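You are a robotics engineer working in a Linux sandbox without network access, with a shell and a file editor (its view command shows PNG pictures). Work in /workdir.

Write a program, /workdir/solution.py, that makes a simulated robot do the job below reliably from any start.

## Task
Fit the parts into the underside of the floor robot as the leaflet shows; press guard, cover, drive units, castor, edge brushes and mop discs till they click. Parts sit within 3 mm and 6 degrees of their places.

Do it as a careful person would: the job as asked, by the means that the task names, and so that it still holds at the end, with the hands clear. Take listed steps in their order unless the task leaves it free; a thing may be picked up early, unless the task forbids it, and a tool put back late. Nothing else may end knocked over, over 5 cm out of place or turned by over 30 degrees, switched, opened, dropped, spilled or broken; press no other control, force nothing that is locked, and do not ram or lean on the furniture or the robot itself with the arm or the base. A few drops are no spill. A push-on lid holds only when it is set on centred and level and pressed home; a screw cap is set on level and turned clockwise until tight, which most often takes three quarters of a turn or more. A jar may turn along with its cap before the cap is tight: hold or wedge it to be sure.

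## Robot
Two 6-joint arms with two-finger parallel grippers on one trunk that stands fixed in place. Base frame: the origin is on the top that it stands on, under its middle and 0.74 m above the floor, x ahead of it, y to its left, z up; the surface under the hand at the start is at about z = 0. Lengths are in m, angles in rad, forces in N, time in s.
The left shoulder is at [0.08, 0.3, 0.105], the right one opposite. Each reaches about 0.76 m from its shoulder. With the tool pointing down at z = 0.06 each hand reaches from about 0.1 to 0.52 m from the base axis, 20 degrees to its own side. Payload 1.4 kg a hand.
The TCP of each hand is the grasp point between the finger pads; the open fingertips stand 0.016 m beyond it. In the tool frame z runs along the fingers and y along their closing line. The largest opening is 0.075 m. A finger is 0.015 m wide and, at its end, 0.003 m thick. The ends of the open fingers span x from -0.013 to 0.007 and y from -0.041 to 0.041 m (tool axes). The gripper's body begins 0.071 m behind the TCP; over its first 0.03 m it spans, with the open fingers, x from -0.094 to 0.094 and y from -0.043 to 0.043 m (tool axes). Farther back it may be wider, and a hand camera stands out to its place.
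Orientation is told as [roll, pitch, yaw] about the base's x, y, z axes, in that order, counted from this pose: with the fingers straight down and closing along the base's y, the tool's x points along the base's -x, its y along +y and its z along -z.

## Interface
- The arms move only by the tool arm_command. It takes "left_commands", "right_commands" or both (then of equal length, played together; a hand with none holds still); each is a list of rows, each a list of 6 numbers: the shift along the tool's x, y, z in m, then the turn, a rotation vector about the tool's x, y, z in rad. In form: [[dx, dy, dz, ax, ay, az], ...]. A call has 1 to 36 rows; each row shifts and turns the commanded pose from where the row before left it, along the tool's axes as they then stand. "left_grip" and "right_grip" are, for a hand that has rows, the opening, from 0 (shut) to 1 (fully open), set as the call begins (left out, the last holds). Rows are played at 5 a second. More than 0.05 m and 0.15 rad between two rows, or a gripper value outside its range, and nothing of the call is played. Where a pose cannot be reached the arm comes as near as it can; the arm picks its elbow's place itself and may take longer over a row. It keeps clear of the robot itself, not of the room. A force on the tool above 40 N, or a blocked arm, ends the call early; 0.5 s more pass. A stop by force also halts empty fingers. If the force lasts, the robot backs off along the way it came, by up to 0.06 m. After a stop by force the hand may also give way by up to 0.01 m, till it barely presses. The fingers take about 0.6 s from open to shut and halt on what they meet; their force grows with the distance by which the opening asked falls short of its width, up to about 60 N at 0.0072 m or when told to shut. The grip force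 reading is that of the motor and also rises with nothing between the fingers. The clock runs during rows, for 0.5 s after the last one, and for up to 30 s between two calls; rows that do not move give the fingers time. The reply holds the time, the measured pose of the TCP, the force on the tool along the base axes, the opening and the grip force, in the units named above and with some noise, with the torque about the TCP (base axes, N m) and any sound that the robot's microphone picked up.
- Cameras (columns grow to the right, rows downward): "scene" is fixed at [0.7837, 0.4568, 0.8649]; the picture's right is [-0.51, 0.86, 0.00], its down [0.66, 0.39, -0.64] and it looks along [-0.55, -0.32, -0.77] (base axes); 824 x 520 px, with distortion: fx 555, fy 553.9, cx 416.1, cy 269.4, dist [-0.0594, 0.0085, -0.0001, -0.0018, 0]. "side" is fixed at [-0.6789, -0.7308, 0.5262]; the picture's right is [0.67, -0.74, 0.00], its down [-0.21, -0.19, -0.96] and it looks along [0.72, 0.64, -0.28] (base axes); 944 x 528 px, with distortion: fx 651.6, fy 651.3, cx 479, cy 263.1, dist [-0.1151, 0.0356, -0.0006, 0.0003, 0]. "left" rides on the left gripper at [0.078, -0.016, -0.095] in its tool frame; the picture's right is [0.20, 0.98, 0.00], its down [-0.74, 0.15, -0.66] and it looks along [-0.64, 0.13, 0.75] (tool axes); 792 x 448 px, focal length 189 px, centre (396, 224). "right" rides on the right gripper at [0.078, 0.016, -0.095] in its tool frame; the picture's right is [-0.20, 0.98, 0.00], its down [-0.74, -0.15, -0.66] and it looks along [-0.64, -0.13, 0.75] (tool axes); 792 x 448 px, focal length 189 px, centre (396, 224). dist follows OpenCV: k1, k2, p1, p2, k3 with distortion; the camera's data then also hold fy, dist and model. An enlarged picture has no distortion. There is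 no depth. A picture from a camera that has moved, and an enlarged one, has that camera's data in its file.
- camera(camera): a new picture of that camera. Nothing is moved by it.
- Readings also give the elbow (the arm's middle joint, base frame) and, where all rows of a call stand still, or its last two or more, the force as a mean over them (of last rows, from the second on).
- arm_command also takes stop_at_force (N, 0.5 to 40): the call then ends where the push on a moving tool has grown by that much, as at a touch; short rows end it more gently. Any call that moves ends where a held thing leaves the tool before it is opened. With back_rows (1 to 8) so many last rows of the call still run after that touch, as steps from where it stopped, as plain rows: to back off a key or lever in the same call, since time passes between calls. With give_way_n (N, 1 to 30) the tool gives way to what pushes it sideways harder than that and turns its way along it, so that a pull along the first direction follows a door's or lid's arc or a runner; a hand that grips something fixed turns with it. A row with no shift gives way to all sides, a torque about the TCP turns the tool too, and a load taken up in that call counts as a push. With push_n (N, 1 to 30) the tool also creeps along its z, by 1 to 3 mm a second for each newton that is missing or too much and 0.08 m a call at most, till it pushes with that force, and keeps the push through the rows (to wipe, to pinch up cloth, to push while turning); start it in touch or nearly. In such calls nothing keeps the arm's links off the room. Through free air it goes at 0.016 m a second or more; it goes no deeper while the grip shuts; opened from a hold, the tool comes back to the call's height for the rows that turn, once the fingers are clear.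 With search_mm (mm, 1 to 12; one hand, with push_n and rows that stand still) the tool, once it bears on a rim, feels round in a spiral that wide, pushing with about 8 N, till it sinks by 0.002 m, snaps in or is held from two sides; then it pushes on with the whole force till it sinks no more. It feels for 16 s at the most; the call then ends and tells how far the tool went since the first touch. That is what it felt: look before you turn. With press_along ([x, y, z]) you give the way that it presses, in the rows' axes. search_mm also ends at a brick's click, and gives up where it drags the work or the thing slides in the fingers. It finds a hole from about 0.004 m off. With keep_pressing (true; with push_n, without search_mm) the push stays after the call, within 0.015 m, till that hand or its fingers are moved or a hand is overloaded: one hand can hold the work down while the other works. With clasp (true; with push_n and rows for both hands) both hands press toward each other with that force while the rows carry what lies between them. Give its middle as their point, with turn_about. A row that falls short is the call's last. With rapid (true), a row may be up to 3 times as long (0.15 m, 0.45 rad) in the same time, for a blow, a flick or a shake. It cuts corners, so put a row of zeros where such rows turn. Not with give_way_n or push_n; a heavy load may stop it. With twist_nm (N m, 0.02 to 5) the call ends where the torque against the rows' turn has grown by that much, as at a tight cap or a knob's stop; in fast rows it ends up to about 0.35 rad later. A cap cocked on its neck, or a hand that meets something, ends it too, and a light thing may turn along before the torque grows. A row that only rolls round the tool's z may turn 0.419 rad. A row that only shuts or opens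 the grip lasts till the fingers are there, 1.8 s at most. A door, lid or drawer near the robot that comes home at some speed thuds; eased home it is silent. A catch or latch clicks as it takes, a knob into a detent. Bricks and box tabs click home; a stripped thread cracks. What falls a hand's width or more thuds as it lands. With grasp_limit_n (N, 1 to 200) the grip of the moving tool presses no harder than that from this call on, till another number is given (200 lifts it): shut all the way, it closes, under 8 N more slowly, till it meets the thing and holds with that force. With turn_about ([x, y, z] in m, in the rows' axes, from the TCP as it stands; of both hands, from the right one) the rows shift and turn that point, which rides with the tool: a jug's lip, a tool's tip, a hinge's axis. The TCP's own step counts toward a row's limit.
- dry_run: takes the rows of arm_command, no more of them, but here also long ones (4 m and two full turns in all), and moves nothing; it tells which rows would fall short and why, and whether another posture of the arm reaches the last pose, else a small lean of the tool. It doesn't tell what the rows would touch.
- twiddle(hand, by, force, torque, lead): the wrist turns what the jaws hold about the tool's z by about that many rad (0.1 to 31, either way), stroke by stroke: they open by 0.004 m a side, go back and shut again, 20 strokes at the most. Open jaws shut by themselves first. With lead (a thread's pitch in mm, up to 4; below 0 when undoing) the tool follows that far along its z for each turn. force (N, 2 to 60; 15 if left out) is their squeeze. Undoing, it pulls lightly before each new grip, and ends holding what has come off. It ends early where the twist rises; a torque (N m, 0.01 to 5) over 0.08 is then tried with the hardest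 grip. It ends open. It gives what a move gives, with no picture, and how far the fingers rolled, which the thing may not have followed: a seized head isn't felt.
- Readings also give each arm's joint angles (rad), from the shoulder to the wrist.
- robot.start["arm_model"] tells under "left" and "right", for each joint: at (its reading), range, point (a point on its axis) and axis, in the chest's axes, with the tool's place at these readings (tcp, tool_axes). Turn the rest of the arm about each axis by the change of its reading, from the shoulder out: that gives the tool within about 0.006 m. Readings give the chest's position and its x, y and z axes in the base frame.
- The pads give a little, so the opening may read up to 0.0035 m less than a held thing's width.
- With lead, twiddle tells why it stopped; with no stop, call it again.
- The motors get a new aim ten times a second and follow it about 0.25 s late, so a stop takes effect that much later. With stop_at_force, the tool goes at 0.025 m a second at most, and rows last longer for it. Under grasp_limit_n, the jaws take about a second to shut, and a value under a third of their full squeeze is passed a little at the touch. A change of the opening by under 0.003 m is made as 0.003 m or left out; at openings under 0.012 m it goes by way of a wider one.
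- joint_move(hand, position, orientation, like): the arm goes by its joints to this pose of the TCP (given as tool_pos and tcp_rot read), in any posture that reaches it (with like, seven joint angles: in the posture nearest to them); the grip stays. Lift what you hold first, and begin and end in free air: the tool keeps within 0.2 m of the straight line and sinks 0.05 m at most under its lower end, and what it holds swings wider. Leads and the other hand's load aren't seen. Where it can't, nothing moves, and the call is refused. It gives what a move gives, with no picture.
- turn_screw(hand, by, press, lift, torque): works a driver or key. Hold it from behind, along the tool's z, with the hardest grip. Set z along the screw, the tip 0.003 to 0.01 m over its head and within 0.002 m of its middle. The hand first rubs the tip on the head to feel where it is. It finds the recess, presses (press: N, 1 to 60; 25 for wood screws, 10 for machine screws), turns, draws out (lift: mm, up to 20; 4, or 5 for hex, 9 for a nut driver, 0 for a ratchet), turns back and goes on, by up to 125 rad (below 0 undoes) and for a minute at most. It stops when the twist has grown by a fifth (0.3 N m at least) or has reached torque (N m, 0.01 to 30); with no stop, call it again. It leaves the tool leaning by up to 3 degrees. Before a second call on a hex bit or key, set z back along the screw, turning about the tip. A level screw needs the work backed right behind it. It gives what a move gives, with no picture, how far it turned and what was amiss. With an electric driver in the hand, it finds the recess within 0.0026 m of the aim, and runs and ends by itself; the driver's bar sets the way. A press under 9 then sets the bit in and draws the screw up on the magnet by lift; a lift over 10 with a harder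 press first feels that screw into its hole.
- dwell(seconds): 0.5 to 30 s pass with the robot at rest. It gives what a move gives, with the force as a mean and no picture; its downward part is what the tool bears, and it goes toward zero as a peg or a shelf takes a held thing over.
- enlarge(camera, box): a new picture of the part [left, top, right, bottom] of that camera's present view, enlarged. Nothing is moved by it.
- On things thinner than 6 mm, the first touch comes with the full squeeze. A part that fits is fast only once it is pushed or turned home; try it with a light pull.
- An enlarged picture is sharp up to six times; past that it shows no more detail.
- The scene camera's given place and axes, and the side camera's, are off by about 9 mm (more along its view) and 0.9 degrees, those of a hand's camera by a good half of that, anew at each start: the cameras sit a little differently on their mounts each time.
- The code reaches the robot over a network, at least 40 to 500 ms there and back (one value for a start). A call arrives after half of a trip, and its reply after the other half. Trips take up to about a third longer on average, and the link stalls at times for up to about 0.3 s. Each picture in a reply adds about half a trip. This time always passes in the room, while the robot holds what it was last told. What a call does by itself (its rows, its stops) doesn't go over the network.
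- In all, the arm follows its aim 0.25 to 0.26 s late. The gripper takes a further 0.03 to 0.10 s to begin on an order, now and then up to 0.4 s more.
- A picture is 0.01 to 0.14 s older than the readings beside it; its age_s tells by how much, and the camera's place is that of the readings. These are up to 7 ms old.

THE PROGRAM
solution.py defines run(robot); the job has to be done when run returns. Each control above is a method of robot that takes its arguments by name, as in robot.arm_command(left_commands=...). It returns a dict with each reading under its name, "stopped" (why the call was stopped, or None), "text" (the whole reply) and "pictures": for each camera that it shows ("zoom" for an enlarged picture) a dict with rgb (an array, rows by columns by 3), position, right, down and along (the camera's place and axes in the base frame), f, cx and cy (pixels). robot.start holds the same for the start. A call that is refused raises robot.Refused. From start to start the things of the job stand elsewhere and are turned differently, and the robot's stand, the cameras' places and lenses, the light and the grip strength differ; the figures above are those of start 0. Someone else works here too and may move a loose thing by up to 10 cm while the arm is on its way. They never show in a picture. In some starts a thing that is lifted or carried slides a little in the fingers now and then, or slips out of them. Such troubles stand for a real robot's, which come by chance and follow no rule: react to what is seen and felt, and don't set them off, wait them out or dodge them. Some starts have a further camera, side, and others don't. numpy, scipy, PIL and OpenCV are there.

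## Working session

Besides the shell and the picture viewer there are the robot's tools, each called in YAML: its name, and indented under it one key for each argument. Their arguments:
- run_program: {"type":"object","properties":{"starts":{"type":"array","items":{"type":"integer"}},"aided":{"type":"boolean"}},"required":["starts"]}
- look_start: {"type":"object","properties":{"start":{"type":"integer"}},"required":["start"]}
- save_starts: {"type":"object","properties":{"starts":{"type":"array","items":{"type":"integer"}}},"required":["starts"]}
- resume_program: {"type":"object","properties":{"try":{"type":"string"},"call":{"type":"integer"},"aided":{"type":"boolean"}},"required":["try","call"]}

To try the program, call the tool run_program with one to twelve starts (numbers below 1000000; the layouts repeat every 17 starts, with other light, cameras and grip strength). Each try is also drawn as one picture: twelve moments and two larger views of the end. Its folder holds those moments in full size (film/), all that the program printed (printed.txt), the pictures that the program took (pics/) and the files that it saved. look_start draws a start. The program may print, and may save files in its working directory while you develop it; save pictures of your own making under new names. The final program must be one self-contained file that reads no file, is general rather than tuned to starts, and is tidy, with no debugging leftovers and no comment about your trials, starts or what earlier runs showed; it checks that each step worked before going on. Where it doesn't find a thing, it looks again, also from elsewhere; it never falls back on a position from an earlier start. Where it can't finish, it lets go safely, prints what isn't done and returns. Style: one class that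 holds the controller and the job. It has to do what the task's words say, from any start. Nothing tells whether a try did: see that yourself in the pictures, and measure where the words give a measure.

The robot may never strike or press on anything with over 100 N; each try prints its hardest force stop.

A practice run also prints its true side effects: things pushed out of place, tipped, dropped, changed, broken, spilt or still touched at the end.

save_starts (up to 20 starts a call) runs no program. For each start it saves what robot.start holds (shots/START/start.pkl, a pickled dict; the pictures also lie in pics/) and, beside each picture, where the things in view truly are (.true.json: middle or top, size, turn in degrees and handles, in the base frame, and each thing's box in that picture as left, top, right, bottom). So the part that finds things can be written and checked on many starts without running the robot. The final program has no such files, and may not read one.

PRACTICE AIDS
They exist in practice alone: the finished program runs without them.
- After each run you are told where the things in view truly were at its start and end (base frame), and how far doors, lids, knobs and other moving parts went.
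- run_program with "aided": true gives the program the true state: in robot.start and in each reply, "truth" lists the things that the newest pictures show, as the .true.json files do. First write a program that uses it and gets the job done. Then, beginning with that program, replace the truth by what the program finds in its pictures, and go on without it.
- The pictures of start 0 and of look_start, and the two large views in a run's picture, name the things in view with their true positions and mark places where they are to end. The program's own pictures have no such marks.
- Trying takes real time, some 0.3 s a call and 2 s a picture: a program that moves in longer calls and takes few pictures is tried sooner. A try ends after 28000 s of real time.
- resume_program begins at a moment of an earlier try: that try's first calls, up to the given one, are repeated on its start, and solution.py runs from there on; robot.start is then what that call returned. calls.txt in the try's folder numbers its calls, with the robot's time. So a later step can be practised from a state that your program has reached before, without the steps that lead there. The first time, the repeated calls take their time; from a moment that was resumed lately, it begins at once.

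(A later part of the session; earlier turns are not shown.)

```bash
cd /workdir && cat dev/src/e_arm.py dev/src/j_plan.py
```

```text
# ---------------------------------------------------------------- arms

JOINT_LIMITS = np.array([[-2.583, -1.535, 0.035, -1.535, 0.035, -2.059],
                         [3.019, 2.059, 3.054, 1.535, 3.106, 2.059]])
WRIST = np.array([-0.044, 0.0, -0.1663])
FULL_OPENING = 75 * MM
UPPER_ARM, FOREARM, KINK = 0.264, np.hypot(0.245, 0.06), np.arctan2(0.06, 0.245)
ERROR_SIGMAS = np.r_[0.04, 0.02, 0.02, 0.04, 0.04, 0.04,    # joint zeros
                     0.03, 0.03, 0.012,                     # place of the shoulder
                     [0.004] * 3, [0.007] * 3,              # camera mount
                     [0.008] * 3]                           # sag of the three pitch joints


def within_limits(margin):
    return JOINT_LIMITS + [[margin], [-margin]]


def links(side, q):
    """Poses of the six links and of the tool, for one or many sets of joint angles."""
    offsets = [(0.06, 0.3 * side, 0), (0.02, 0, 0.105), (0, 0, UPPER_ARM), (-0.06, 0, 0.245), (0, 0, 0.074), (0, 0, 0)]
    axes = [-side * Z_AXIS, Y_AXIS, Y_AXIS, Y_AXIS, -side * X_AXIS, Y_AXIS]
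    frames, frame = [], np.eye(4)
    for angle, offset, axis in zip(np.moveaxis(q, -1, 0), offsets, axes):
        frame = frame @ shift(*offset) @ spin(angle, axis)
        frames.append(frame)
    return frames + [frame @ spin(side * np.pi / 2, X_AXIS) @ shift(*-WRIST)]


def joint_angles(side, tools):
    """Elbow-up joint angles for tool poses, and how far they are from any limit (rad)."""
    x, y, z = np.moveaxis(carry(tools, WRIST) - [0.06, 0.3 * side, 0.105], -1, 0)
    heading = np.arctan2(y, x)
    local = spin(-heading)[..., :3, :3] @ tools[..., :3, :3]
    yaw = np.arccos(np.clip(-side * local[..., 1, 2], -1, 1))
    pitch = np.arctan2(local[..., 0, 2], local[..., 2, 2]) % (2 * np.pi)
    normal = np.stack([np.cos(pitch), 0 * pitch, -np.sin(pitch)], -1)
    roll = np.arctan2(side * np.sum(normal * local[..., 1], -1), np.sum(normal * local[..., 0], -1))
    out, up = np.hypot(x, y) - 0.02 - 0.074 * np.sin(pitch), z - 0.074 * np.cos(pitch)
    stretch = (out ** 2 + up ** 2 - UPPER_ARM ** 2 - FOREARM ** 2) / (2 * UPPER_ARM * FOREARM)
    bend = np.arccos(np.clip(stretch, -1, 1))
    shoulder = np.arctan2(out, up) - np.arctan2(FOREARM * np.sin(bend), UPPER_ARM + FOREARM * np.cos(bend))
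    q = np.stack([-side * heading, shoulder, bend + KINK, pitch - shoulder - bend - KINK, yaw, roll], -1)
    slack = np.minimum(q - JOINT_LIMITS[0], JOINT_LIMITS[1] - q).min(-1)
    return q, np.minimum(slack, np.minimum((bend - 0.35) / 3, np.sin(yaw) - 0.3))


def bending(q, errors):
    """How far the true joint angles are from the read ones."""
    fore = q[..., 1] + q[..., 2] - KINK
    levers = np.stack([np.sin(q[..., 1]), np.sin(fore), np.sin(fore + KINK + q[..., 3])], -1)
    torques = np.cumsum(levers[..., ::-1] * [0.3, 0.5, 0.7], -1)[..., ::-1]
    return errors[:6] + np.insert(torques * errors[15:], [0, 3, 3], 0.0, axis=-1)


def true_links(arm, q, errors=None):
    errors = arm.errors if errors is None else errors
    return [shift(*errors[6:9]) @ frame for frame in links(arm.side, q + bending(q, errors))]


def true_tool(arm, q):
    return true_links(arm, q)[-1]


def mount(arm, errors=None):
    """The camera's pose in the tool's axes."""
    errors = arm.errors if errors is None else errors
    return nudge(arm.given_mount, errors[9:15])


def true_camera(arm, q, errors=None):
    return true_links(arm, q, errors)[-1] @ mount(arm, errors)


def solve(arm, tools):
    """The joint readings at which the tool truly has these poses, and their slack."""
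    bent, slack = joint_angles(arm.side, shift(*-arm.errors[6:9]) @ tools)
    q = bent - bending(bent - bending(bent, arm.errors), arm.errors)
    return q, np.minimum(slack, np.minimum(q - JOINT_LIMITS[0], JOINT_LIMITS[1] - q).min(-1))


def camera_jacobian(arm, q, point):
    """How a point that is fixed to the camera moves and turns with the arm's errors."""
    camera = true_camera(arm, q)
    pivot = carry(inverse(camera), point)
    return np.stack([gap(camera, true_camera(arm, q, arm.errors + step), pivot) / 1e-6
                     for step in 1e-6 * np.eye(len(arm.errors))], 1)


def calibrate(arm):
    """Fits the arm's errors to the camera poses that its pictures gave."""
    readings = np.array([s.q for s in arm.sightings])
    cameras = np.array([s.camera for s in arm.sightings])
    weights = np.array([s.weight for s in arm.sightings])

    def misfit(errors):
        steps = (weights @ gap(cameras, true_camera(arm, readings, errors))[..., None])[..., 0]
        return np.r_[(steps / (1 + (norm(steps)[:, None] / 4) ** 2) ** 0.25).ravel(), errors / ERROR_SIGMAS]

    best = least_squares(misfit, arm.errors, x_scale=ERROR_SIGMAS)
    arm.errors, arm.covariance = best.x, np.linalg.inv(best.jac.T @ best.jac)


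def rows_through(start, poses):
    """Rows for arm_command that lead from start through the poses."""
    steps = inverse(np.concatenate([[start], poses[:-1]])) @ poses
    return np.c_[steps[:, :3, 3], rotvec(steps[:, :3, :3])]


# ---------------------------------------------------------------- room for the arms

def bulk(length, width, low, high, x=0.0, y=0.0, rounded=0.0):
    """An obstacle (in mm): a box whose upright edges may be rounded."""
    return Record(pose=shift(x * MM, y * MM, (low + high) / 2 * MM), rounded=rounded * MM,
                  half=np.array([length, width, high - low]) * MM / 2)


def drum(radius, low, high, x=0.0, y=0.0):
    return bulk(2 * radius, 2 * radius, low, high, x, y, radius)


def placed(bulks, place):
    return [Record(pose=place @ b.pose, half=b.half, rounded=b.rounded) for b in bulks]


def distance(points, body):
    local = np.abs((points - body.pose[:3, 3]) @ body.pose[:3, :3]) - body.half
    flat = local[:, :2] + body.rounded
    outside = np.c_[norm(np.maximum(flat, 0)) + np.minimum(flat.max(1), 0) - body.rounded, local[:, 2]]
    return norm(np.maximum(outside, 0)) + np.minimum(outside.max(1), 0)


def clearances(centres, radii, bulks, enough=0.03):
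    """For each ball, the gap to the table or the nearest obstacle, up to what is enough."""
    points, radii = centres.reshape(-1, 3), np.broadcast_to(radii, centres.shape[:-1]).ravel()
    gaps = np.minimum(points[:, 2] - radii, enough)
    x, y, z = np.ascontiguousarray(points.T)
    reach = radii + enough
    for body in bulks:
        middle, size = body.pose[:3, 3], np.abs(body.pose[:3, :3]) @ body.half
        near = np.flatnonzero(z - reach < middle[2] + size[2])
        for along, axis in ((y, 1), (x, 0)):
            near = near[np.abs(along[near] - middle[axis]) < size[axis] + reach[near]]
        gaps[near] = np.minimum(gaps[near], distance(points[near], body) - radii[near])
    return gaps.reshape(centres.shape[:-1])


def finger_balls():
    """Balls (x, y, z, radius) that fill a finger whose inner face is y = 0."""
    balls = []
    for z, count in ((14.5, 3), (10, 3), (4, 3), (-3, 3), (-11, 4), (-21, 4), (-33, 4), (-47, 4), (-58, 4)):
        radius = np.interp(z, [-50, -12, 16], [12.5, 4, 1.4])
        back = np.interp(z, [-60, -38, -10, 12, 16], [-88, -50, -26, -7, -5.5])
        balls += [(x, radius, z, radius) for x in np.linspace(back + radius, 5.5 - radius, count)]
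    return np.array(balls) * MM


FINGER_BALLS = finger_balls()
PALM_BALLS = MM * np.array(
    [(x, y, -93, 22) for x in (-72, -44, -16) for y in (-21, 21)]
    + [(x, y, -77, 6) for x in (-88, 0) for y in (-40, 0, 40)]
    + [(-44, 0, -128, 35), (-44, 0, -166, 38), (15, 0, -130, 14), (45, 0, -119, 14)])
LINK_BALLS = {1: [(0, 0, z, 42) for z in (190, 264)], 2: [(-60, 0, z, 38) for z in (40, 110, 180, 245)],
              3: [(-40, 0, 74, 45), (-65, 0, 74, 38)]}


def arm_balls(arm, q, opening, load=()):
    """Centres and radii of balls that fill the arm; the fingers come first, then the load."""
    frames = true_links(arm, q)
    jaw = pose(position=np.multiply.outer(opening / 2, Y_AXIS))
    hand = np.vstack([np.reshape(load, (-1, 4)), PALM_BALLS,
                      np.r_[arm.given_mount[:3, 3] + [7 * MM, 0, -9 * MM], 19 * MM]])
    groups = [(frames[-1] @ np.diag([1, side, 1, 1]) @ jaw, FINGER_BALLS) for side in (1, -1)]
    groups += [(frames[-1], hand)] + [(frames[k], np.array(balls) * MM) for k, balls in LINK_BALLS.items()]
    return (np.concatenate([carry(frame, balls[:, :3]) for frame, balls in groups], -2),
            np.concatenate([balls[:, 3] for _, balls in groups]))


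def base_gap(arm, q):
    """About how far the hand is from where the robot stops it short of its own arm's base."""
    nominal = Record(**{**vars(arm), "errors": 0 * arm.errors})
    centres, radii = arm_balls(nominal, q, 50 * MM)
    margins = np.r_[[29] * 2 * len(FINGER_BALLS), [0] * len(PALM_BALLS), 17] * MM
    hand = centres[..., :len(margins), :] - [0.06, 0.3 * arm.side, 0]
    gaps = np.minimum(*(distance(hand.reshape(-1, 3), body) for body in (bulk(22, 166, 0, 42), drum(39, 0, 144))))
    return (gaps.reshape(hand.shape[:-1]) - radii[:len(margins)] - margins).min(-1)


def arm_bulks(arm, q):
    """The arm as obstacles for the other one, which the robot keeps well away from it."""
    centres, radii = arm_balls(arm, q, FULL_OPENING)
    centres = np.vstack([centres, carry(true_links(arm, q)[1], np.outer((0.06, 0.125), Z_AXIS))])
    return [placed([drum(r + 18, -r - 18, r + 18)], shift(*centre))[0]
            for centre, r in zip(centres, np.r_[radii / MM, 42, 42]) if r > 12]

    # -------------------------------------------------------- planning

    def rested(self, part, slant=0.14):
        """The pose of a loose part, put right by what it lies on unless it slants more than that."""
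        model, place = part.kind.model, part.pose
        levels = self.ground(carry(place, part.kind.corners))
        if np.ptp(levels) == 0:
            up = place[:3, :3] @ unit(place[2, :3] * (np.abs(place[2, :3]) > slant))
            place = nudge(place, np.r_[0, 0, 0, cross(up, Z_AXIS)], model.centre)
        sinks = carry(place, model.corners)[:, 2].min() - levels
        sink = sinks[np.abs(sinks).argmin()]
        return raised(place, -sink) if abs(sink) < 7 * MM else part.pose

    def stands(self, part):
        """Free level places where the part can be set down to be taken anew."""
        kind = part.kind
        stances = resting(kind, np.eye(4), np.arange(0, 2 * np.pi / kind.turns - 0.01, np.pi / 9))
        if kind.lying is not None and tilt_of(part.pose) > 0.8:
            stances = np.concatenate([stances, resting(kind, kind.lying, np.arange(12) * np.pi / 6)])
        spots = np.array(list(product(np.arange(0.12, 0.49, 0.03), np.arange(-0.48, 0.49, 0.04), [0])))
        places = (pose(position=spots)[:, None] @ stances).reshape(-1, 4, 4)
        beyond = (np.abs(carry(inverse(self.board), carry(places, kind.corners))[..., :2]) - BOARD_HALF).max(-1)
        on_board = beyond.max(1) < -8 * MM
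        places[on_board, 2, 3] += BOARD_HEIGHT
        places = places[on_board | (beyond.min(1) > 15 * MM) & (np.abs(places[:, 1, 3]) < 0.38)]
        things = [body for body in self.obstacles(without=part) if body.half[0] < 0.3]
        corners = carry(places, np.vstack([kind.corners, (kind.corners + kind.model.centre) / 2]))
        corners[..., 2] = 20 * MM
        return places[clearances(corners, 0.0, things).min(1) >= 20 * MM]

    def hold_costs(self, arm, tools, spare):
        """How awkward these tool poses are; infinite where they leave the joints less than spare."""
        costs = np.full(tools.shape[:-2], np.inf)
        likely = (tools[..., 2, 2] < -0.5) & (norm(carry(tools, WRIST) - [0.06, 0.3 * arm.side, 0.105]) < 0.61)
        if likely.any():
            tools = tools[likely]
            slack = np.minimum(*(solve(arm, raised(tools, height))[1] for height in (0, HOVER)))
            slack -= np.broadcast_to(spare, costs.shape)[likely]
            lean = np.arccos(-np.clip(tools[:, 2, 2], -1, 1))
            strain = 0.4 * np.exp(-np.abs(slack) / 0.06) + 0.6 * np.exp(-np.abs(slack) / 0.025)
            costs[likely] = np.where(slack > 0, 1.2 * lean ** 2 + strain, np.inf)
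            for tool in (tool for hand, tool in self.mishaps if hand is arm):
                costs[likely] += 0.7 * np.exp(-np.sum(((tools - tool) * [2.5, 2.5, 2.5, 30]) ** 2, (1, 2)))
        return costs

    def cramp(self, arm, tools, openings, bulks, wanted=2.0):
        """What the lack of room costs at tool poses and on the way up; infinite where the hand does not fit.

        openings: the least and the widest for each pose. wanted: the room (mm) that the fingers should have.
        """
        q = solve(arm, pose(position=np.multiply.outer([0, 0, 0.4, 1], HOVER * upward(tools))) @ tools)[0]
        bulks = bulks + arm_bulks(self.other(arm), self.other(arm).rest)
        balls = arm_balls(arm, q, np.reshape(openings, (2, -1))[[0, 1, 1, 0]])
        gaps = clearances(*balls, bulks, 16 * MM).min(0) / MM
        fingers, body = (part.min(-1) for part in np.split(gaps, [2 * len(FINGER_BALLS)], -1))
        crowding = np.maximum(0.0, 12 - base_gap(arm, q[0]) / MM)
        costs = 0.3 * np.maximum(0.0, wanted - fingers) + 0.05 * (16 - body) + 0.02 * crowding ** 2
        lack = np.maximum(0.0, -np.minimum(fingers + 1, body - 4))
        return np.where(lack < 4, costs + lack + np.minimum(lack, 1.0), np.inf)

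    def last_resorts(self, part):
        """The best few rough grips that an arm can take on the part as it lies."""
        rough, out = rough_grips(part.kind, part.pose[2, :3]), []
        tools = part.pose @ rough.poses
        for arm in self.arms:
            costs = self.hold_costs(arm, tools, 0.04) + rough.costs
            for width in np.unique(rough.widths[np.isfinite(costs)]):
                best = np.flatnonzero(np.isfinite(costs) & (rough.widths == width))
                best = best[np.argsort(costs[best])[:2500]]
                wide = min(width + 24 * MM, FULL_OPENING)
                extra = np.maximum(self.cramp(arm, tools[best], (width, width), self.obstacles(without=part), 5.0),
                                   self.cramp(arm, tools[best], (wide, wide), self.obstacles(), 5.0))
                for k in np.argsort(costs[best] + extra)[:min(3, np.isfinite(extra).sum())]:
                    cost = rough.costs[best[k]] + extra[k]
                    out.append(grip_of(rough.poses[best[k]], width, 12 * MM, cost, snug=rough.snug[best[k]]))
        return out

    def first_carry(self, part, seats, stands, grips, holder):
        """The first of the fewest, easiest carries that bring the part to one of the seats, if any."""
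        kind, bulks = part.kind, self.obstacles(without=part)
        places = np.array([part.pose, *(raised(self.deck @ seat, kind.release) for seat in seats), *stands])
        seat_rows = np.arange(1, 1 + len(seats))
        holds = spins(kind)[:, None] @ np.array([grip.pose for grip in grips])
        spare = np.where(np.arange(len(places)) > len(seats), 0.08, 0.03)
        costs = np.concatenate([[self.hold_costs(arm, places[some, None, None] @ holds, spare[some, None, None])
                                 for arm in self.arms]
                                for some in np.array_split(np.arange(len(places)), len(places) // 200 + 1)], 1)
        costs += [grip.cost for grip in grips]
        costs[:, seat_rows] = np.where([grip.seats for grip in grips], 1.5 * costs[:, seat_rows], np.inf)
        openings = np.tile([(grip.width, grip.opening - 4 * MM) for grip in grips], (len(places), 1, 1))
        openings[seat_rows, :, 1] = np.minimum(openings[seat_rows, :, 0] + 6 * MM, FULL_OPENING)
        checked, batch = np.zeros(costs.shape, bool), 40
        if holder is not None:
            costs[:, 0], checked[:, 0] = np.inf, True
            costs[int(holder is self.arms[1]), 0, 0, -1] = 0.0
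        while True:
            (lain, held), (to_lie, to_hold) = carrying(costs, [0]), carrying(costs, seat_rows)
            totals = costs + 0.5 + np.minimum(lain + to_hold, held + to_lie)
            if np.isinf(totals.min()):
                return None
            if checked[totals < totals.min() + 1e-6].all():
                break
            for number, arm in enumerate(self.arms):
                fresh = np.flatnonzero(~checked[number] & (totals[number] < totals.min() + batch / 400))
                fresh = fresh[np.argsort(totals[number].flat[fresh])[:batch]]
                place, way, grip = np.unravel_index(fresh, costs.shape[1:])
                if len(fresh):
                    checked[number, place, way, grip] = True
                    costs[number, place, way, grip] += self.cramp(
                        arm, places[place] @ holds[way, grip], openings[place, grip].T, bulks)
            batch = min(2 * batch, 2000)
        number, taken, grip = np.unravel_index((costs + to_hold)[:, 0].argmin(), costs[:, 0].shape)
        place, way = np.unravel_index((costs + to_lie)[number, :, :, grip].argmin(), costs.shape[1:3])
        return Record(part=part, arm=self.arms[number], grip=grips[grip], total=totals.min(),
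                      start=part.pose @ spins(kind)[taken], way=spins(kind)[way], stand=places[place],
                      seat=seats[place - 1] if place in seat_rows else None)

    def plan(self, part, seats, holder, held):
        """The next carry of a part, if any: straight to a seat, else by way of a stand, else in a rough grip."""
        grips = part.kind.grips + list(held)
        move = self.first_carry(part, seats, (), grips, holder)
        if move is None or move.total > 2.3:
            stands = self.stands(part)
            move = self.first_carry(part, seats, stands, grips, holder)
            if holder is None and (move is None or move.total > 4.5):
                move = self.first_carry(part, seats, stands, grips + self.last_resorts(part), holder)
        return move

    def best_move(self, parts, seats, holder=None, held=()):
        """The easiest next carry of any of the parts."""
        moves = [self.plan(part, seats, holder, held) for part in parts]
        return min(filter(None, moves), key=lambda move: move.total, default=None)

    def plan_press(self, part, seat):
        """The arm, its tool pose on the deck and the point of the tool that press on a part's top."""
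        kind, options = part.kind, []
        turns = (seat @ spins(kind)[:, None] @ np.array([g.pose for g in kind.grips if g.seats])).reshape(-1, 4, 4)
        tips = np.outer(np.tanh(-turns[:, 2, 0] / 0.1), [5 * MM, 0, 0]) + [0, 0, 16 * MM]
        tools = pose(turns[:, :3, :3], carry(seat, [0, 0, kind.height])) @ pose(position=-tips)
        for arm in self.arms:
            slack = np.minimum(*(solve(arm, raised(self.deck @ tools, height))[1] for height in (0, HOVER)))
            costs = np.arccos(np.clip(-tools[:, 2, 2], -1, 1)) + np.exp(-slack / 0.08) + 0.2 * (norm(arm.q - arm.rest) < 0.15)
            options += [(cost, arm, tool, tip) for cost, tool, tip, spare in zip(costs, tools, tips, slack) if spare > 0.02]
        bulks = self.obstacles(without=part)
        for _, arm, tool, tip in sorted(options, key=lambda option: option[0]):
            if self.cramp(arm, self.deck @ tool[None], (kind.span, kind.span), bulks)[0] < 2:
                return arm, tool, tip
        raise RuntimeError(f"no arm can press on the {kind.name}")
```

```bash
cd /workdir && cat dev/src/f_parts.py dev/src/h_look.py
```

```text
# ---------------------------------------------------------------- the parts and how they are held

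LYING, UPENDED, CROSSWISE = spin(np.pi / 2, X_AXIS), spin(np.pi, X_AXIS), [spin(-np.pi / 2)]
PINCH = 10 * MM


def grip_of(tool, width, leeway=8 * MM, cost=0.0, seats=False, snug=None):
    """A tool pose in a part's axes. snug: what becomes of it as the jaws square the part.

    leeway: the room on either side of the part between the open fingers. seats: whether it serves to fit the part.
    """
    opening = min(width + 2 * leeway, FULL_OPENING)
    return Record(pose=tool, snug=tool if snug is None else snug, width=width, opening=opening, seats=seats,
                  cost=cost + 0.4 * (opening - width < 6 * MM))


def grips(width, height, leans, frames=(np.eye(4),), seats=True):
    """Grips that pinch a part at a height (in mm) along the y of each frame, leaning about that line."""
    out = []
    for lean, frame in product(np.radians(leans), frames):
        rise = max(0.0, 6 * np.cos(lean) + 5.5 * abs(np.sin(lean)) - 6) if abs(lean) < 0.6 else 0.0
        tool = shift(z=(height + rise) * MM) @ frame @ pose(TOOL_DOWN) @ spin(lean, Y_AXIS) @ shift(z=-PINCH)
        out.append(grip_of(tool, width * MM, seats=seats))
    return out


def rough_grips(kind, up):
    """Arrays of grips that take a part askew, off centre or another way across."""
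    size, count = kind.model.high - kind.model.low, 12 if kind.round else 4
    frames = np.concatenate([spin(np.arange(count) * 2 * np.pi / count), [LYING, inverse(LYING)]])
    widths = np.abs(frames[:, :3, 1]) @ size
    widths[:count] = size[0] if kind.round else widths[:count]
    which, lean, roll, skew, offset, rise = np.array(list(product(
        np.flatnonzero(widths < 72 * MM), range(0, 360, 10), (0, 5, -5, 10, -10, 20, -20, 30, -30),
        (0, 12, -12, 24, -24), (0,) if kind.round else (0, 0.3, -0.3, 0.6, -0.6), (MM, 4 * MM)))).T
    frames, widths = frames[which.astype(int), :3, :3], widths[which.astype(int)].round(4)
    points = np.where(which[:, None] < count, carry(kind.grips[0].pose, PINCH * Z_AXIS), kind.model.centre)
    points = points + frames[:, :, 0] * size * offset[:, None] / 2 + np.outer(rise, up)
    poses, snug = (pose(frames @ TOOL_DOWN @ Rotation.from_euler("YXZ", angles, degrees=True).as_matrix(), points)
                   @ shift(z=-PINCH) for angles in (np.c_[lean, roll, skew], np.outer(lean, X_AXIS)))
    pads = [points + poses[:, :3, 1] * side * widths[:, None] / 2 for side in (1, -1)]
    keep = np.max([np.min([distance(pad, body) for body in kind.bulks], 0) for pad in pads], 0) < MM
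    costs = 2.0 + (roll / 25) ** 2 + (skew / 20) ** 2 + 2 * offset ** 2 + 30 * rise
    return Record(poses=poses[keep], snug=snug[keep], widths=widths[keep], costs=costs[keep])


def part_kind(name, model, bulks, holds, seats, mouth, turns=2, clicks=False, lying=None, rolls=False, span=5,
              sketch=None):
    """seats: (x, y, z) of the part's foot on the deck. mouth: the height over the deck at which it enters.

    turns: how many ways round it fits. lying: the turn that lays it on its side. rolls: all its sides look alike.
    span: the opening of the fingertips that press on its top. sketch: a simpler model to search with.
    """
    ways = np.array(list(product(np.linspace(-1, 1, 5), (-1.0, 0.0, 1.0), (-1.0, 1.0))))
    rims = np.c_[unit(ways[:, :2]), ways[:, 2]]
    corners = np.concatenate([carry(b.pose, b.half * (rims if b.rounded else ways)) for b in bulks])
    seats = [shift(*np.multiply(seat, MM)) for seat in seats]
    sides = [np.eye(4)] + [spin(np.pi)] * (turns == 1) + [lying] * (lying is not None) + [UPENDED] * rolls
    return Record(name=name, model=model, sketch=sketch or model, bulks=bulks, grips=holds, corners=corners,
                  seats=seats, mouth=mouth * MM - seats[0][2, 3], turns=turns, round=turns > 2, clicks=clicks,
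                  lying=lying, rolls=rolls, sides=sides, span=span * MM, height=model.high[2],
                  release=max(0.0, 2 * MM - carry(seats[0] @ holds[0].pose, FINGERTIPS)[:, 2].min()))


def part_kinds():
    """The kinds of parts in the order of the leaflet."""
    slight = (0, 10, -10, 20, -20, 30, -30)
    steep = [sign * lean for lean in (40, 45, 50, 70, 90, 110) for sign in (1, -1)]
    all_round = steep + [sign * lean for lean in (130, 135, 140, 165) for sign in (1, -1)]
    pair = (1, -1)
    return [
        part_kind("brush roller", roller_shape(), [bulk(148, 33, 0, 31)], grips(31, 16.5, slight, spin([0, np.pi])),
                  [(0, -2, -14)], 0, turns=1, sketch=roller_shape(vanes=False)),
        part_kind("roller guard", frame_shape((165.9, 49), (124.45, 35), 13.05, GREY, 0.0), [bulk(166, 49, 0, 13)],
                  grips(49, 9.5, slight), [(0, -2, 0)], 8, clicks=True, span=39),
        part_kind("battery", battery_shape(), [bulk(71, 37, 0, 32)],
                  grips(37, 21, slight) + grips(70.5, 16, all_round, CROSSWISE, seats=False),
                  [(0, 68, -24)], 0, span=15, lying=LYING, rolls=True),
        part_kind("battery cover", shape(block(79.7, 45.75, 0, 11.95, SLATE, bevel=0.5)), [bulk(80, 46, 0, 12)],
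                  grips(46, 9, slight), [(0, 68, 0)], 8, clicks=True, span=20),
        part_kind("drive unit", drive_shape(), [bulk(29, 71, 0, 34), bulk(18, 44, 34, 53)],
                  grips(29, 22, slight, CROSSWISE) + grips(71, 21, steep, seats=False)
                  + grips(52.5, 26, (70, 90, 110, -70, -90, -110), [LYING], seats=False),
                  [(108 * side, -4, -24) for side in pair], 0, clicks=True, lying=ALONG_X),
        part_kind("castor", castor_shape(), [drum(14.5, 0, 46)],
                  grips(29, 22, slight, CROSSWISE) + grips(29, 22, steep, CROSSWISE, seats=False),
                  [(0, 116, -24)], 0, turns=24, clicks=True, lying=LYING),
        part_kind("dust box", frame_shape((65.7, 51.7), (60.95, 46.75), 33.6, CLEAR, 0.2, CLEAR), [bulk(66, 52, 0, 34)],
                  grips(52, 23, slight), [(0, -80, -24)], 0, span=46.5),
        part_kind("filter", frame_shape((58.7, 44.6), (51.8, 37.3), 18.5, ORANGE, 1.1, WHITE), [bulk(59, 45, 0, 19)],
                  grips(45, 15, slight), [(0, -80, 0)], 10, span=38),
        part_kind("edge brush", brush_shape(), [drum(12, 0, 22), drum(36, 0, 6)], grips(24, 16, slight),
                  [(84 * side, 83, 0) for side in pair], 10.5, turns=24, clicks=True),
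        part_kind("mop disc", mop_shape(), [drum(28.5, 0, 21)], grips(57, 13, slight),
                  [(69 * side, -82, 0) for side in pair], 10, turns=24, clicks=True)]


DECK_BULKS = [drum(140, -62, 0)] + [drum(r, 0, 12, side * x, y) for side in (1, -1)
                                    for r, x, y in ((8, 69, -82), (5, 84, 83))]
STAND_BULKS = [drum(52, 0, 42), drum(42, 0, 105), drum(27, 0, 900)] + [
    body for y in (300, -300) for body in (drum(42, 0, 70, 60, y), drum(55, 65, 155, 60, y), bulk(76, 204, 0, 5, 60, y))]


def spins(kind):
    return spin(np.arange(kind.turns) * 2 * np.pi / kind.turns)


def resting(kind, side, yaws):
    """The part on one of its sides at several yaws, with its middle over the origin and its foot at height 0."""
    return spin(yaws) @ shift(*-carry(side, kind.model.centre)[:2], -carry(side, kind.model.corners)[:, 2].min()) @ side


def look_alikes(kind, place):
    """The pose and those in which a part would look much the same."""
    axis = np.eye(3)[np.abs(place[2, :3]).argmax()] if not kind.round else unit(place[2, :3] * [1, 1, 0])
    turns = [spin(np.pi, axis)] * int(kind.turns == 1 or tilt_of(place) > 0.8)
    turns = [LYING, UPENDED, inverse(LYING)] if kind.rolls else turns
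    return [place] + [place @ shift(z=16.5 * MM) @ turn @ shift(z=-16.5 * MM) for turn in turns]


def overlap(one, other):
    """Whether two things, each with a kind and a pose, take up the same space."""
    middle = one.kind.model.centre
    core = middle + np.multiply.outer([0.0, 0.3, 0.6], one.kind.corners[:30] - middle).reshape(-1, 3)
    return distance(carry(one.pose, core), placed(other.kind.bulks, other.pose)[0]).min() < 0


def yaw_of(place):
    return np.arctan2(place[1, 0], place[0, 0])


def level(place, height):
    """The same place and yaw, lying flat at a height."""
    return shift(place[0, 3], place[1, 3], height) @ spin(yaw_of(place))


def tilt_of(place):
    return np.arccos(np.clip(place[..., 2, 2], -1, 1))


def raised(poses, height):
    return shift(z=height) @ poses


def upward(tool):
    """The direction nearest to straight up in which open fingers slide off what is between them."""
    return unit(Z_AXIS - tool[..., 2, 1:2] * tool[..., :3, 1])


def carrying(costs, ends):
    """The least cost of the carries that link the given places with each place, and with each grip of each arm.

    costs: of each hold, by arm, place, way round and grip. Each hold costs a half on top of that.
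    """
    lying = np.where(np.isin(np.arange(costs.shape[1]), ends), 0.0, np.inf)[:, None, None]
    best = costs.min(2, keepdims=True) + 0.5
    for _ in range(6):
        held = (best + lying).min(1, keepdims=True)
        lying = np.minimum(lying, (best + held).min((0, 3))[..., None])
    return lying, held

    # -------------------------------------------------------- looking

    def look(self, arm, points):
        """The hand camera's enlarged view of the points."""
        given, place = self.robot.start["pictures"][arm.name], true_camera(arm, arm.q)
        local = carry(inverse(place), points)
        spots = local[:, :2] / np.maximum(local[:, 2:], 0.02) * given["f"] + [given["cx"], given["cy"]]
        size = np.array(given["rgb"].shape[1::-1], float)
        low, high = np.clip(spots.min(0), 0, size), np.clip(spots.max(0), 0, size)
        extent = size * np.clip(((high - low) / size).max(), 0.18, 1.0)
        corner = np.clip((low + high - extent) / 2, 0, size - extent)
        reply = self.robot.enlarge(camera=arm.name, box=np.r_[corner, corner + extent].round().astype(int).tolist())
        self.listen(reply)
        picture = reply["pictures"]["zoom"]
        if arm.balance is None:
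            arm.balance = board_tint([picture, given])
        if arm.balance is None:
            raise RuntimeError(f"the {arm.name} camera does not show the board")
        return make_view(picture, place, [(hand_shape(arm.opening).hulls, true_tool(arm, arm.q))], arm.balance)

    def covered(self, view, without=None):
        """The same view with the known parts, but for one, as things that block the sight."""
        parts = [(p.kind.model.hulls, p.pose) for p in self.parts if p is not without and p.pose is not None]
        return altered(view, blockers=view.blockers + parts)

    def viewpoints(self, arm, points, best_distance, unlike):
        """The best free posture, if any, unlike those given, from which the camera sees the points."""
        q = arm.postures
        tools = true_tool(arm, q)
        cameras = tools @ mount(arm)
        local = carry(inverse(cameras), points)
        slopes = local[..., :2] / np.maximum(local[..., 2:], 0.01)
        seen = (np.abs(slopes[..., 0]) < 1.5) & (np.abs(slopes[..., 1]) < 1.1)
        in_tool = carry(inverse(tools), points)
        seen &= ~hidden(in_tool.reshape(-1, 3), mount(arm)[:3, 3], hand_shape(arm.opening).hulls).reshape(seen.shape)
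        sight = cameras[:, :3, 3] - points.mean(0)
        cost = (4 * (1 - seen.mean(1)) + 2 * np.abs(np.log(norm(sight) / best_distance))
                + 2.5 * (1 - unit(sight)[:, 2]) + 0.3 * norm(slopes.mean(1)))
        cost += 2 * sum(np.exp(-(norm((q - other) * [2, 2, 2, 1.5, 1.5, 0.7]) / 1.2) ** 2) for other in unlike)
        order = np.argsort(cost)[:400]
        order = order[seen[order].mean(1) >= 0.6]
        return q[order[self.room(arm, q[order], self.obstacles(arm)) > 28 * MM][:1]] if len(order) else []

    # -------------------------------------------------------- the floor robot and the arms' errors

    def view_from_elsewhere(self, arm, points, distance, unlike):
        """A view of the points from a posture unlike those given, to which it is added."""
        self.take_over(arm)
        for q in self.viewpoints(arm, points, distance, unlike):
            unlike.append(q)
            self.travel(arm, q, FULL_OPENING)
            return self.look(arm, (points[:, None] + circle(0.045, sides=8)).reshape(-1, 3))
        raise RuntimeError(f"the {arm.name} camera cannot get a view there")

    def search_deck(self, arm, view, spots):
        """The best fit of the floor robot to a view: first of its round outline, then at every yaw."""
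        disc, fits = disc_shape(), [Record(quality=0.0)]
        discs = [anneal(disc, start, self.deck_doubt(arm, start[:3, 3]) + np.diag([5 * MM] * 2 + [0] * 4) ** 2, [view], 5)
                 for start, _ in prospects(disc, np.eye(4)[None], spots, [view], 10 * MM, 6)]
        for best in sorted(discs, key=lambda found: -found.score)[:2]:
            turned = best.pose @ spin(np.radians(np.arange(0, 360, 4)))
            scores = rate_edges(self.deck_model, best.pose, turned, [view], 3 * MM)
            peaks = np.flatnonzero((scores >= np.roll(scores, 1)) & (scores >= np.roll(scores, -1)))
            fits += [locate(self.deck_model, turned[k], np.diag([8 * MM] * 3 + [0.03, 0.03, 0.05]) ** 2, [view])
                     for k in peaks[np.argsort(-scores[peaks])[:3]]]
        return max(fits, key=lambda found: found.quality)

    def deck_doubt(self, arm, middle):
        """The covariance of where the floor robot seems to be, for what is unknown of the arm's errors."""
        jacobian = camera_jacobian(arm, arm.q, middle)
        return 2 * jacobian @ arm.covariance @ jacobian.T + np.diag([1.5 * MM] * 3 + [0.006] * 3) ** 2

    def find_floor_robot(self):
        area = np.array(list(product(np.arange(0.15, 0.56, 0.01), np.arange(-0.42, 0.43, 0.01), [DECK_HEIGHT])))
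        tried = {arm.name: [] for arm in self.arms}
        for arm in 4 * self.arms[::1 if self.deck is None or self.deck[1, 3] > 0 else -1]:
            spots = area[area[:, 1] * arm.side > -0.1]
            with suppress(RuntimeError):
                view = self.view_from_elsewhere(arm, spots[::47], 0.35, tried[arm.name])
                found = self.search_deck(arm, view, spots)
                self.trace("robot", view, self.deck_model, found, getattr(found, "pose", None))
                if found.quality > 0.45 and found.count > 120:
                    return self.move_deck(found.pose)
        raise RuntimeError("the floor robot was not found")

    def move_deck(self, place):
        """Takes note of where the floor robot is, with all that lies in it."""
        place = level(place, DECK_HEIGHT)
        for part in self.parts:
            if part.pose is not None and norm(part.pose[:2, 3] - self.deck[:2, 3]) < 0.135 and part.pose[2, 3] > 0.04:
                part.pose = place @ inverse(self.deck) @ part.pose
        self.deck = place

    def find_board(self):
        """Finds the board under the floor robot and the leaflet behind it."""
        model, tried, views = board_shape(), [], []
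        for _ in range(3):
            for arm in self.arms[::-1]:
                points = self.deck[:3, 3] + list(product((-0.16, 0, 0.18), arm.side * np.array([0.1, 0.25, 0.4]), [-0.06]))
                with suppress(RuntimeError):
                    views.append(self.view_from_elsewhere(arm, points, 0.38, tried))
                    views[-1].blockers.append((self.deck_model.hulls, self.deck))
            turned = shift(*self.deck[:2, 3]) @ spin(np.radians(np.arange(-180, 0, 3)))
            start = turned[np.argmax([rate_colours(model, place, place[None], views) for place in turned])]
            board = locate(model, start, np.diag([0.03, 0.03, 0.001, 0.003, 0.003, 0.05]) ** 2, views)
            behind = level(board.pose, 0) @ shift(y=0.174)
            doubt = np.linalg.inv(framed(behind[:3, :3], [0.02, 0.008, 0.002, 0.01, 0.005, 0.025]))
            leaflet = locate(leaflet_shape(), behind, doubt, views)
            for view in views: self.trace("board", view, model, board, start); self.trace("leaflet", view, leaflet_shape(), leaflet, behind)
            if board.support > 0.3 and leaflet.support > 0.25:
                break
        self.board, self.leaflet = level(board.pose, 0), level(leaflet.pose, 0)

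    def sight_deck(self, arm):
        """Looks at the floor robot and, if it is made out, learns the arm's errors from that."""
        covariance = self.deck_doubt(arm, carry(self.deck, self.deck_model.centre))
        margin = 2 * np.sqrt(np.trace(covariance[:3, :3]))
        view = self.look(arm, carry(self.deck, circle(0.145 + margin)))
        found = locate(self.deck_model, self.deck, covariance, [view])
        if found.quality < 0.5 and margin > 0.02:
            found = self.search_deck(arm, view, self.deck[:3, 3] + np.mgrid[-8:9, -8:9, 0:1].reshape(3, -1).T * 0.01)
        if found.quality < 0.45 or found.count < 120:
            return False
        camera = self.deck @ inverse(found.pose) @ view.pose
        lever = np.eye(6)
        lever[:3, 3:] = cross(camera[:3, 3] - carry(self.deck, self.deck_model.centre), np.eye(3))
        lever[:3, 3:] = -lever[:3, 3:].T
        scatter = lever @ np.linalg.inv(found.information) @ lever.T * 4 + np.diag([0.6 * MM] * 3 + [0.0025] * 3) ** 2
        arm.sightings.append(Record(q=arm.q, camera=camera, weight=np.linalg.cholesky(np.linalg.inv(scatter)).T))
        calibrate(arm)
        return True

    def learn_arm(self, arm, wanted=9):
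        self.take_over(arm)
        points = carry(self.deck, np.vstack([circle(0.12, sides=12), circle(0.06, sides=6)]))
        tried = []
        while len(arm.sightings) < wanted and len(tried) < 2 * wanted:
            for q in self.viewpoints(arm, points, 0.25, tried):
                self.travel(arm, q, FULL_OPENING)
                self.sight_deck(arm)
            tried.append(arm.q)
        if len(arm.sightings) < 4:
            raise RuntimeError(f"the {arm.name} camera does not make out the floor robot")

    def prepare(self):
        for arm in self.arms:
            self.anchor(arm)
            self.play(arm, arm.q + np.outer(np.linspace(0.25, 1, 4), [0, -0.25, 0.1, -0.1, 0, 0]))
            self.travel(arm, arm.rest)
        self.find_floor_robot()
        for arm in sorted(self.arms, key=lambda arm: -norm(arm.q - arm.rest)):
            self.learn_arm(arm)
        left, right = (arm.errors[6:8] for arm in self.arms)
        self.stand = shift(0.06) @ shift(*(left + right) / 2) @ spin((right[0] - left[0]) / 0.6) @ shift(-0.06)
        self.find_board()
```

```bash
cd /workdir && cat dev/plantest.py && cat dev/lv.sh && cat dev/build.py && cat dev/chk.py && cat dev/stub_full.py && sed -n 1,200p dev/aid.py
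```

```text
from aid import *
import sys
def setup(n):
    J=Assembler(Fake(n)); ts=all_truth(n); J.deck=true_deck(ts); adopt(J,ts)
    for t in ts:
        if 'leaflet' in t['name']: J.leaflet=shift(*t['centre'][:2])@spin(np.radians(t['yaw']))@shift(y=-.096)
    for a in J.arms: a.q=a.rest
    return J
def why(J,part):
    k=part.kind; bulks=J.obstacles(without=part); out=[]
    for a in J.arms:
        tools=part.pose@spins(k)[:,None]@np.array([g.pose for g in k.grips]); tools=tools.reshape(-1,4,4)
        sl=np.minimum(*(solve(a,raised(tools,h))[1] for h in (0,HOVER))); ok=np.flatnonzero((sl>0)&(tools[:,2,2]<-.3))
        rs=[(-min(9,J.cramp(a,tools[i][None],[min(k.grips[i%len(k.grips)].width+e,.075) for e in (0,.012)],bulks)[0])/1e3,i) for i in ok]
        rs.sort(reverse=True)
        out.append(f'{a.name} maxslack {np.nanmax(sl):.2f} n {len(ok)} '+str([(round(r*1e3),round(np.degrees(np.arccos(-tools[i,2,2]))),round(float(sl[i]),2)) for r,i in rs[:3]]))
    return out
if __name__=='__main__':
  for n in map(int,sys.argv[1:]):
    J=setup(n); line=[]; worst=[]; t0=time.time()
    for k in J.kinds:
        cnt=0
        while True:
            loose=[p for p in J.parts if p.kind is k and p.seat is None]
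            if not loose: break
            taken=[p.seat[:3,3] for p in J.parts if p.kind is k and p.seat is not None]; seats=[s for s in k.seats if all(norm(s[:3,3]-t)>MM for t in taken)]
            try:
                m=J.best_move(loose,seats); cnt+=1
                if m is None: raise RuntimeError('none')
                worst.append(solve(m.arm,m.stand@m.way@m.grip.pose)[1] if m.seat is not None else 9)
                if cnt>10: raise RuntimeError('loop')
                if m.grip.cost>.5: print('  rough',n,k.name,m.arm.name,'w',round(m.grip.width*1e3),fgap(gap(k.grips[0].pose,m.grip.pose,PINCH*Z_AXIS)),round(m.grip.cost,1),'tooltilt',round(180-np.degrees(tilt_of(m.start@m.grip.pose))),'to',fmt(m.stand))
                if m.seat is None: m.part.pose=m.stand@m.way
                else: m.part.seat=m.seat@m.way; m.part.pose=J.deck@m.part.seat
            except RuntimeError as e:
                p=loose[0]; p.pose=p.last if p.pose is None else p.pose; print('  FAIL',n,k.name,(p.pose[:3,3]*1e3).round(),round(np.degrees(tilt_of(p.pose))),*why(J,p)); p.seat=seats[0]; p.pose=J.deck@p.seat
        line.append(str(cnt))
    print(n,' '.join(line),round(time.time()-t0),'s',np.sort(worst)[:3],flush=True)
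#!/bin/bash
# compact view of a run's log: lv.sh run [all]
f=/workdir/runs/$1/log.txt
if [ -z "$2" ]; then grep -E "^>>|left the|stopped|force|thud|refus" $f | grep -vE "patch|found" | sed 's/  */ /g; s/arm_command [a-z_]*=[0-9]*//g; s/grip \[[^]]*\] cost 0.0 //; s/\. / /g' | cut -c1-170
else grep -E "^ ?>|heard|left the" $f | grep -vE "patch|found" | cut -c1-150 | awk '/^>>/{printf "\n"} {printf "%s | ",$0}' | sed 's/  */ /g; s/arm_command [a-z_]*=[0-9]*//g'; fi
"""concatenates dev/src into a self-contained solution, without the trace calls"""
import ast,glob,sys
src=''.join(open(f).read() for f in sorted(glob.glob('/workdir/dev/src/*.py')))
src=src[:src.index('\n    def trace(self')]
lines=src.split('\n'); drop=set()
def is_trace(n): return isinstance(n,ast.Expr) and isinstance(n.value,ast.Call) and getattr(n.value.func,'attr','')=='trace' and getattr(n.value.func.value,'id','')=='self'
for n in ast.walk(ast.parse(src)):
    if is_trace(n) or (isinstance(n,(ast.For,ast.If)) and all(is_trace(b) for b in n.body) and not n.orelse): drop|=set(range(n.lineno-1,n.end_lineno))
out='\n'.join(l for i,l in enumerate(lines) if i not in drop).rstrip()+'\n\n\ndef run(robot):\n    Assembler(robot).run()\n'
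ast.parse(out); assert 'self.trace' not in out
open(sys.argv[1] if len(sys.argv)>1 else '/workdir/solution.py','w').write(out); print(out.count('\n'),'lines')
import ast,builtins,glob,symtable,sys,re
src=open(sys.argv[1]).read() if sys.argv[1:] else ''.join(open(f).read() for f in sorted(glob.glob('/workdir/dev/src/*.py')))
top=symtable.symtable(src,'x','exec'); G={s.get_name() for s in top.get_symbols() if s.is_assigned() or s.is_imported() or s.is_namespace()}
used=set()
def walk(t):
    for s in t.get_symbols():
        if s.is_global() and s.is_referenced():
            used.add(s.get_name())
            if s.get_name() not in G and not hasattr(builtins,s.get_name()): print('undefined',s.get_name(),'in',t.get_name())
    for c in t.get_children(): walk(c)
walk(top)
meth=set(re.findall(r'^    def (\w+)',src,re.M)); attrs=set(re.findall(r'self\.(\w+)',src)); sets=set(re.findall(r'self\.(\w+)(?= =| \|=|,.* = )',src))
print('unknown attrs',attrs-meth-sets,'unused',(G-used)|(meth-attrs-{'__init__','run'}),'lines',src.count('\n'),'long',sum(len(l)>120 and 'self.trace' not in l for l in src.split('\n')))
import sys; sys.path.insert(0,'/workdir/dev')
from aid import *
def run(robot):
    t0=time.time(); J=Assembler(Tap(robot)); J.run(); print('real',round(time.time()-t0))
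from lib import *
NAMES=dict(zip(["brush roller","roller guard","battery pack","battery cover","drive unit","ball castor","dust box","filter cassette","edge brush","mop disc"],range(10)))
def things_of(d):
    return d if isinstance(d,list) else d.get('things',d)
def true_pose(kind,t):
    R=spin(np.radians(t['yaw']))
    if t['tilt']>60: R=R@kind.lying
    return shift(*t['centre'])@R@shift(*-kind.model.centre)
def true_deck(ts):
    t=[t for t in ts if t['name']=='floor robot'][0]; return shift(*t['centre'][:2],DECK_HEIGHT)@spin(np.radians(t['yaw']))
def all_truth(n):
    out={}
    for f in sorted(glob.glob(f'/workdir/shots/{n%17}/pics/*.true.json')):
        for t in things_of(json.load(open(f))): out[t['name'],tuple(t['centre'])]=t
    return list(out.values())
def adopt(J,ts):
    W=J.deck@inverse(true_deck(ts)); J.parts=[]
    if J.board is None: J.board=shift(J.deck[0,3]-0.008,J.deck[1,3])@spin(-np.pi/2); J.leaflet=J.board@shift(y=0.172)
    for t in ts:
        if t['name'] in NAMES:
            k=J.kinds[NAMES[t['name']]]; J.parts.append(Record(kind=k,pose=W@true_pose(k,t),seat=None,tilt=t['tilt'],clicked=False,presses=0,last=None))
        if t['name']=='floor robot board':
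            J.board=W@shift(*t['centre'][:2])@spin(np.radians(t['yaw']))
            if J.board[0,1]<0: J.board=J.board@spin(np.pi)
            J.leaflet=J.board@shift(y=0.172)
    for p in J.parts:
        if 1<p.tilt<60:
            c=carry(inverse(J.board),p.pose[:3,3])[:2]; k=np.argmax(np.abs(c)-[.39,.16]); out=J.board[:3,k]*np.sign(c[k])
            p.pose=nudge(p.pose,np.r_[0,0,0,cross(Z_AXIS,out)*np.radians(p.tilt)],p.kind.model.centre)
class Fake:
    def __init__(s,n): s.start=pickle.load(open(f'/workdir/shots/{n}/start.pkl','rb'))
class Tap:
    """logs calls, counts them"""
    def __init__(s,robot,count=0): s.r=robot; s.n=count; s.start=robot.start; s.Refused=robot.Refused; s.f=open('log.txt','a'); s.last=None
    def note(s,*a): print(*a,file=s.f,flush=True)
    def __getattr__(s,name):
        def call(**k):
            s.n+=1; r=getattr(s.r,name)(**k); s.last=r
            o={a:(len(b) if a.endswith('commands') else np.round(b,3) if a!='camera' and a!='hand' else b) for a,b in k.items() if a not in('like','position','orientation')}
            h=k.get('hand') or ('left' if 'left_commands' in k else 'right' if 'right_commands' in k else None)
            extra=[l for l in r['text'].split('\n') if not l.startswith(('t:','left_','right_','chest','left joints','right joints','stopped'))]
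            s.note(s.n,name,' '.join(f'{a}={b}' for a,b in o.items()),*(('z',round(r[h+'_tool_pos'][2]*1e3,1),'F',r[h+'_wrist_force'],'op',r[h+'_opening'],r[h+'_grasp_force']) if h else ()),r['stopped'] or '',' | '.join(extra)[:400] if h else '')
            return r
        return call
def save(J,name):
    r=J.robot; J.robot=None; pickle.dump((r.n,J.__dict__),open(name+'.pkl','wb')); J.robot=r; r.note('checkpoint',name,r.n)
def load(robot,f):
    n,d=pickle.load(open(f,'rb')); J=Assembler.__new__(Assembler); J.__dict__=d; J.robot=Tap(robot,n) if robot else None
    if robot:
        d0=os.path.dirname(f)
        if os.path.exists(d0+'/pics/000_left.json'): J.robot.start={'pictures':{a:loadpic(d0+f'/pics/000_{a}.png') for a in ('left','right')}}
    J.__dict__.setdefault('stand',np.eye(4)); J.__dict__.setdefault('mishaps',[]); J.__dict__.setdefault('daring',0.0); J.__dict__.setdefault('venture',None); [(a.__dict__.setdefault('stopped',None),a.__dict__.setdefault('balks',0)) for a in J.arms]; J.kinds=part_kinds(); J.deck_model=deck_shape()
    for p in J.parts: p.kind=[k for k in J.kinds if k.name==p.kind.name][0]
    return J
def fmt(T): return np.r_[T[:3,3]*1e3,np.degrees(rotvec(T[:3,:3]))].round(1)
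def fgap(g): return np.r_[g[:3]*1e3,np.degrees(g[3:])].round(1)
def _trace(self,tag,*a):
    if self.robot is None or not hasattr(self.robot,'note'): return
    if len(a)>=4 and hasattr(a[0],'image'):
        view,model,found,start=a[:4]
        if start is None: return self.robot.note('   ',tag,'nothing')
        self.robot.note('   ',tag,f'q {found.quality:.2f} c {found.colour:.2f} e {found.edge:.2f} s {found.support:.2f} n {found.count}',fgap(gap(start,found.pose,model.centre)),*a[4:])
        cv2.imwrite(f'v{self.robot.n:04d}_{tag}{"b"*len(glob.glob(f"v{self.robot.n:04d}_{tag}*"))}.jpg',draw(view,model,found.pose),[1,80])
    elif tag=='checkpoint': save(self,f'c{self.robot.n}')
    elif tag=='move':
        m=a[0]; self.robot.note('>>',self.robot.n,m.part.kind.name,m.arm.name,f'grip {fgap(gap(m.part.kind.grips[0].pose,m.grip.pose)).round()} cost {m.grip.cost:.1f} total {m.total:.1f} from',(m.start[:3,3]*1e3).round(),f'tilt {np.degrees(tilt_of(m.start)):.0f} to','seat' if m.seat is not None else f'{(m.stand[:3,3]*1e3).round()} tilt {np.degrees(tilt_of(m.stand)):.0f}')
    elif isinstance(a[0],np.ndarray) and len(a)==1: self.robot.note(' >',self.robot.n,tag,fgap(a[0]))
    else: self.robot.note('>>',self.robot.n,tag,*a)
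Assembler.trace=_trace
def view_of(J,arm,f,opening=None):
    p=loadpic(f); q=joint_angles(arm.side,camera_pose(p)@inverse(arm.given_mount))[0]
    v=make_view(p,true_camera(arm,q),[(hand_shape(arm.opening if opening is None else opening).hulls,true_tool(arm,q))],arm.balance); v.q=q; return v
def pic_of(run,call):
    fs=sorted(glob.glob(run+'/pics/*_zoom.png'),key=lambda f:int(os.path.basename(f).split('_')[0]))
    calls=[int(l.split()[0]) for l in open(run+'/log.txt') if l.split()[1:2]==['enlarge']]
    return fs[calls.index(call)-len(calls)]
```

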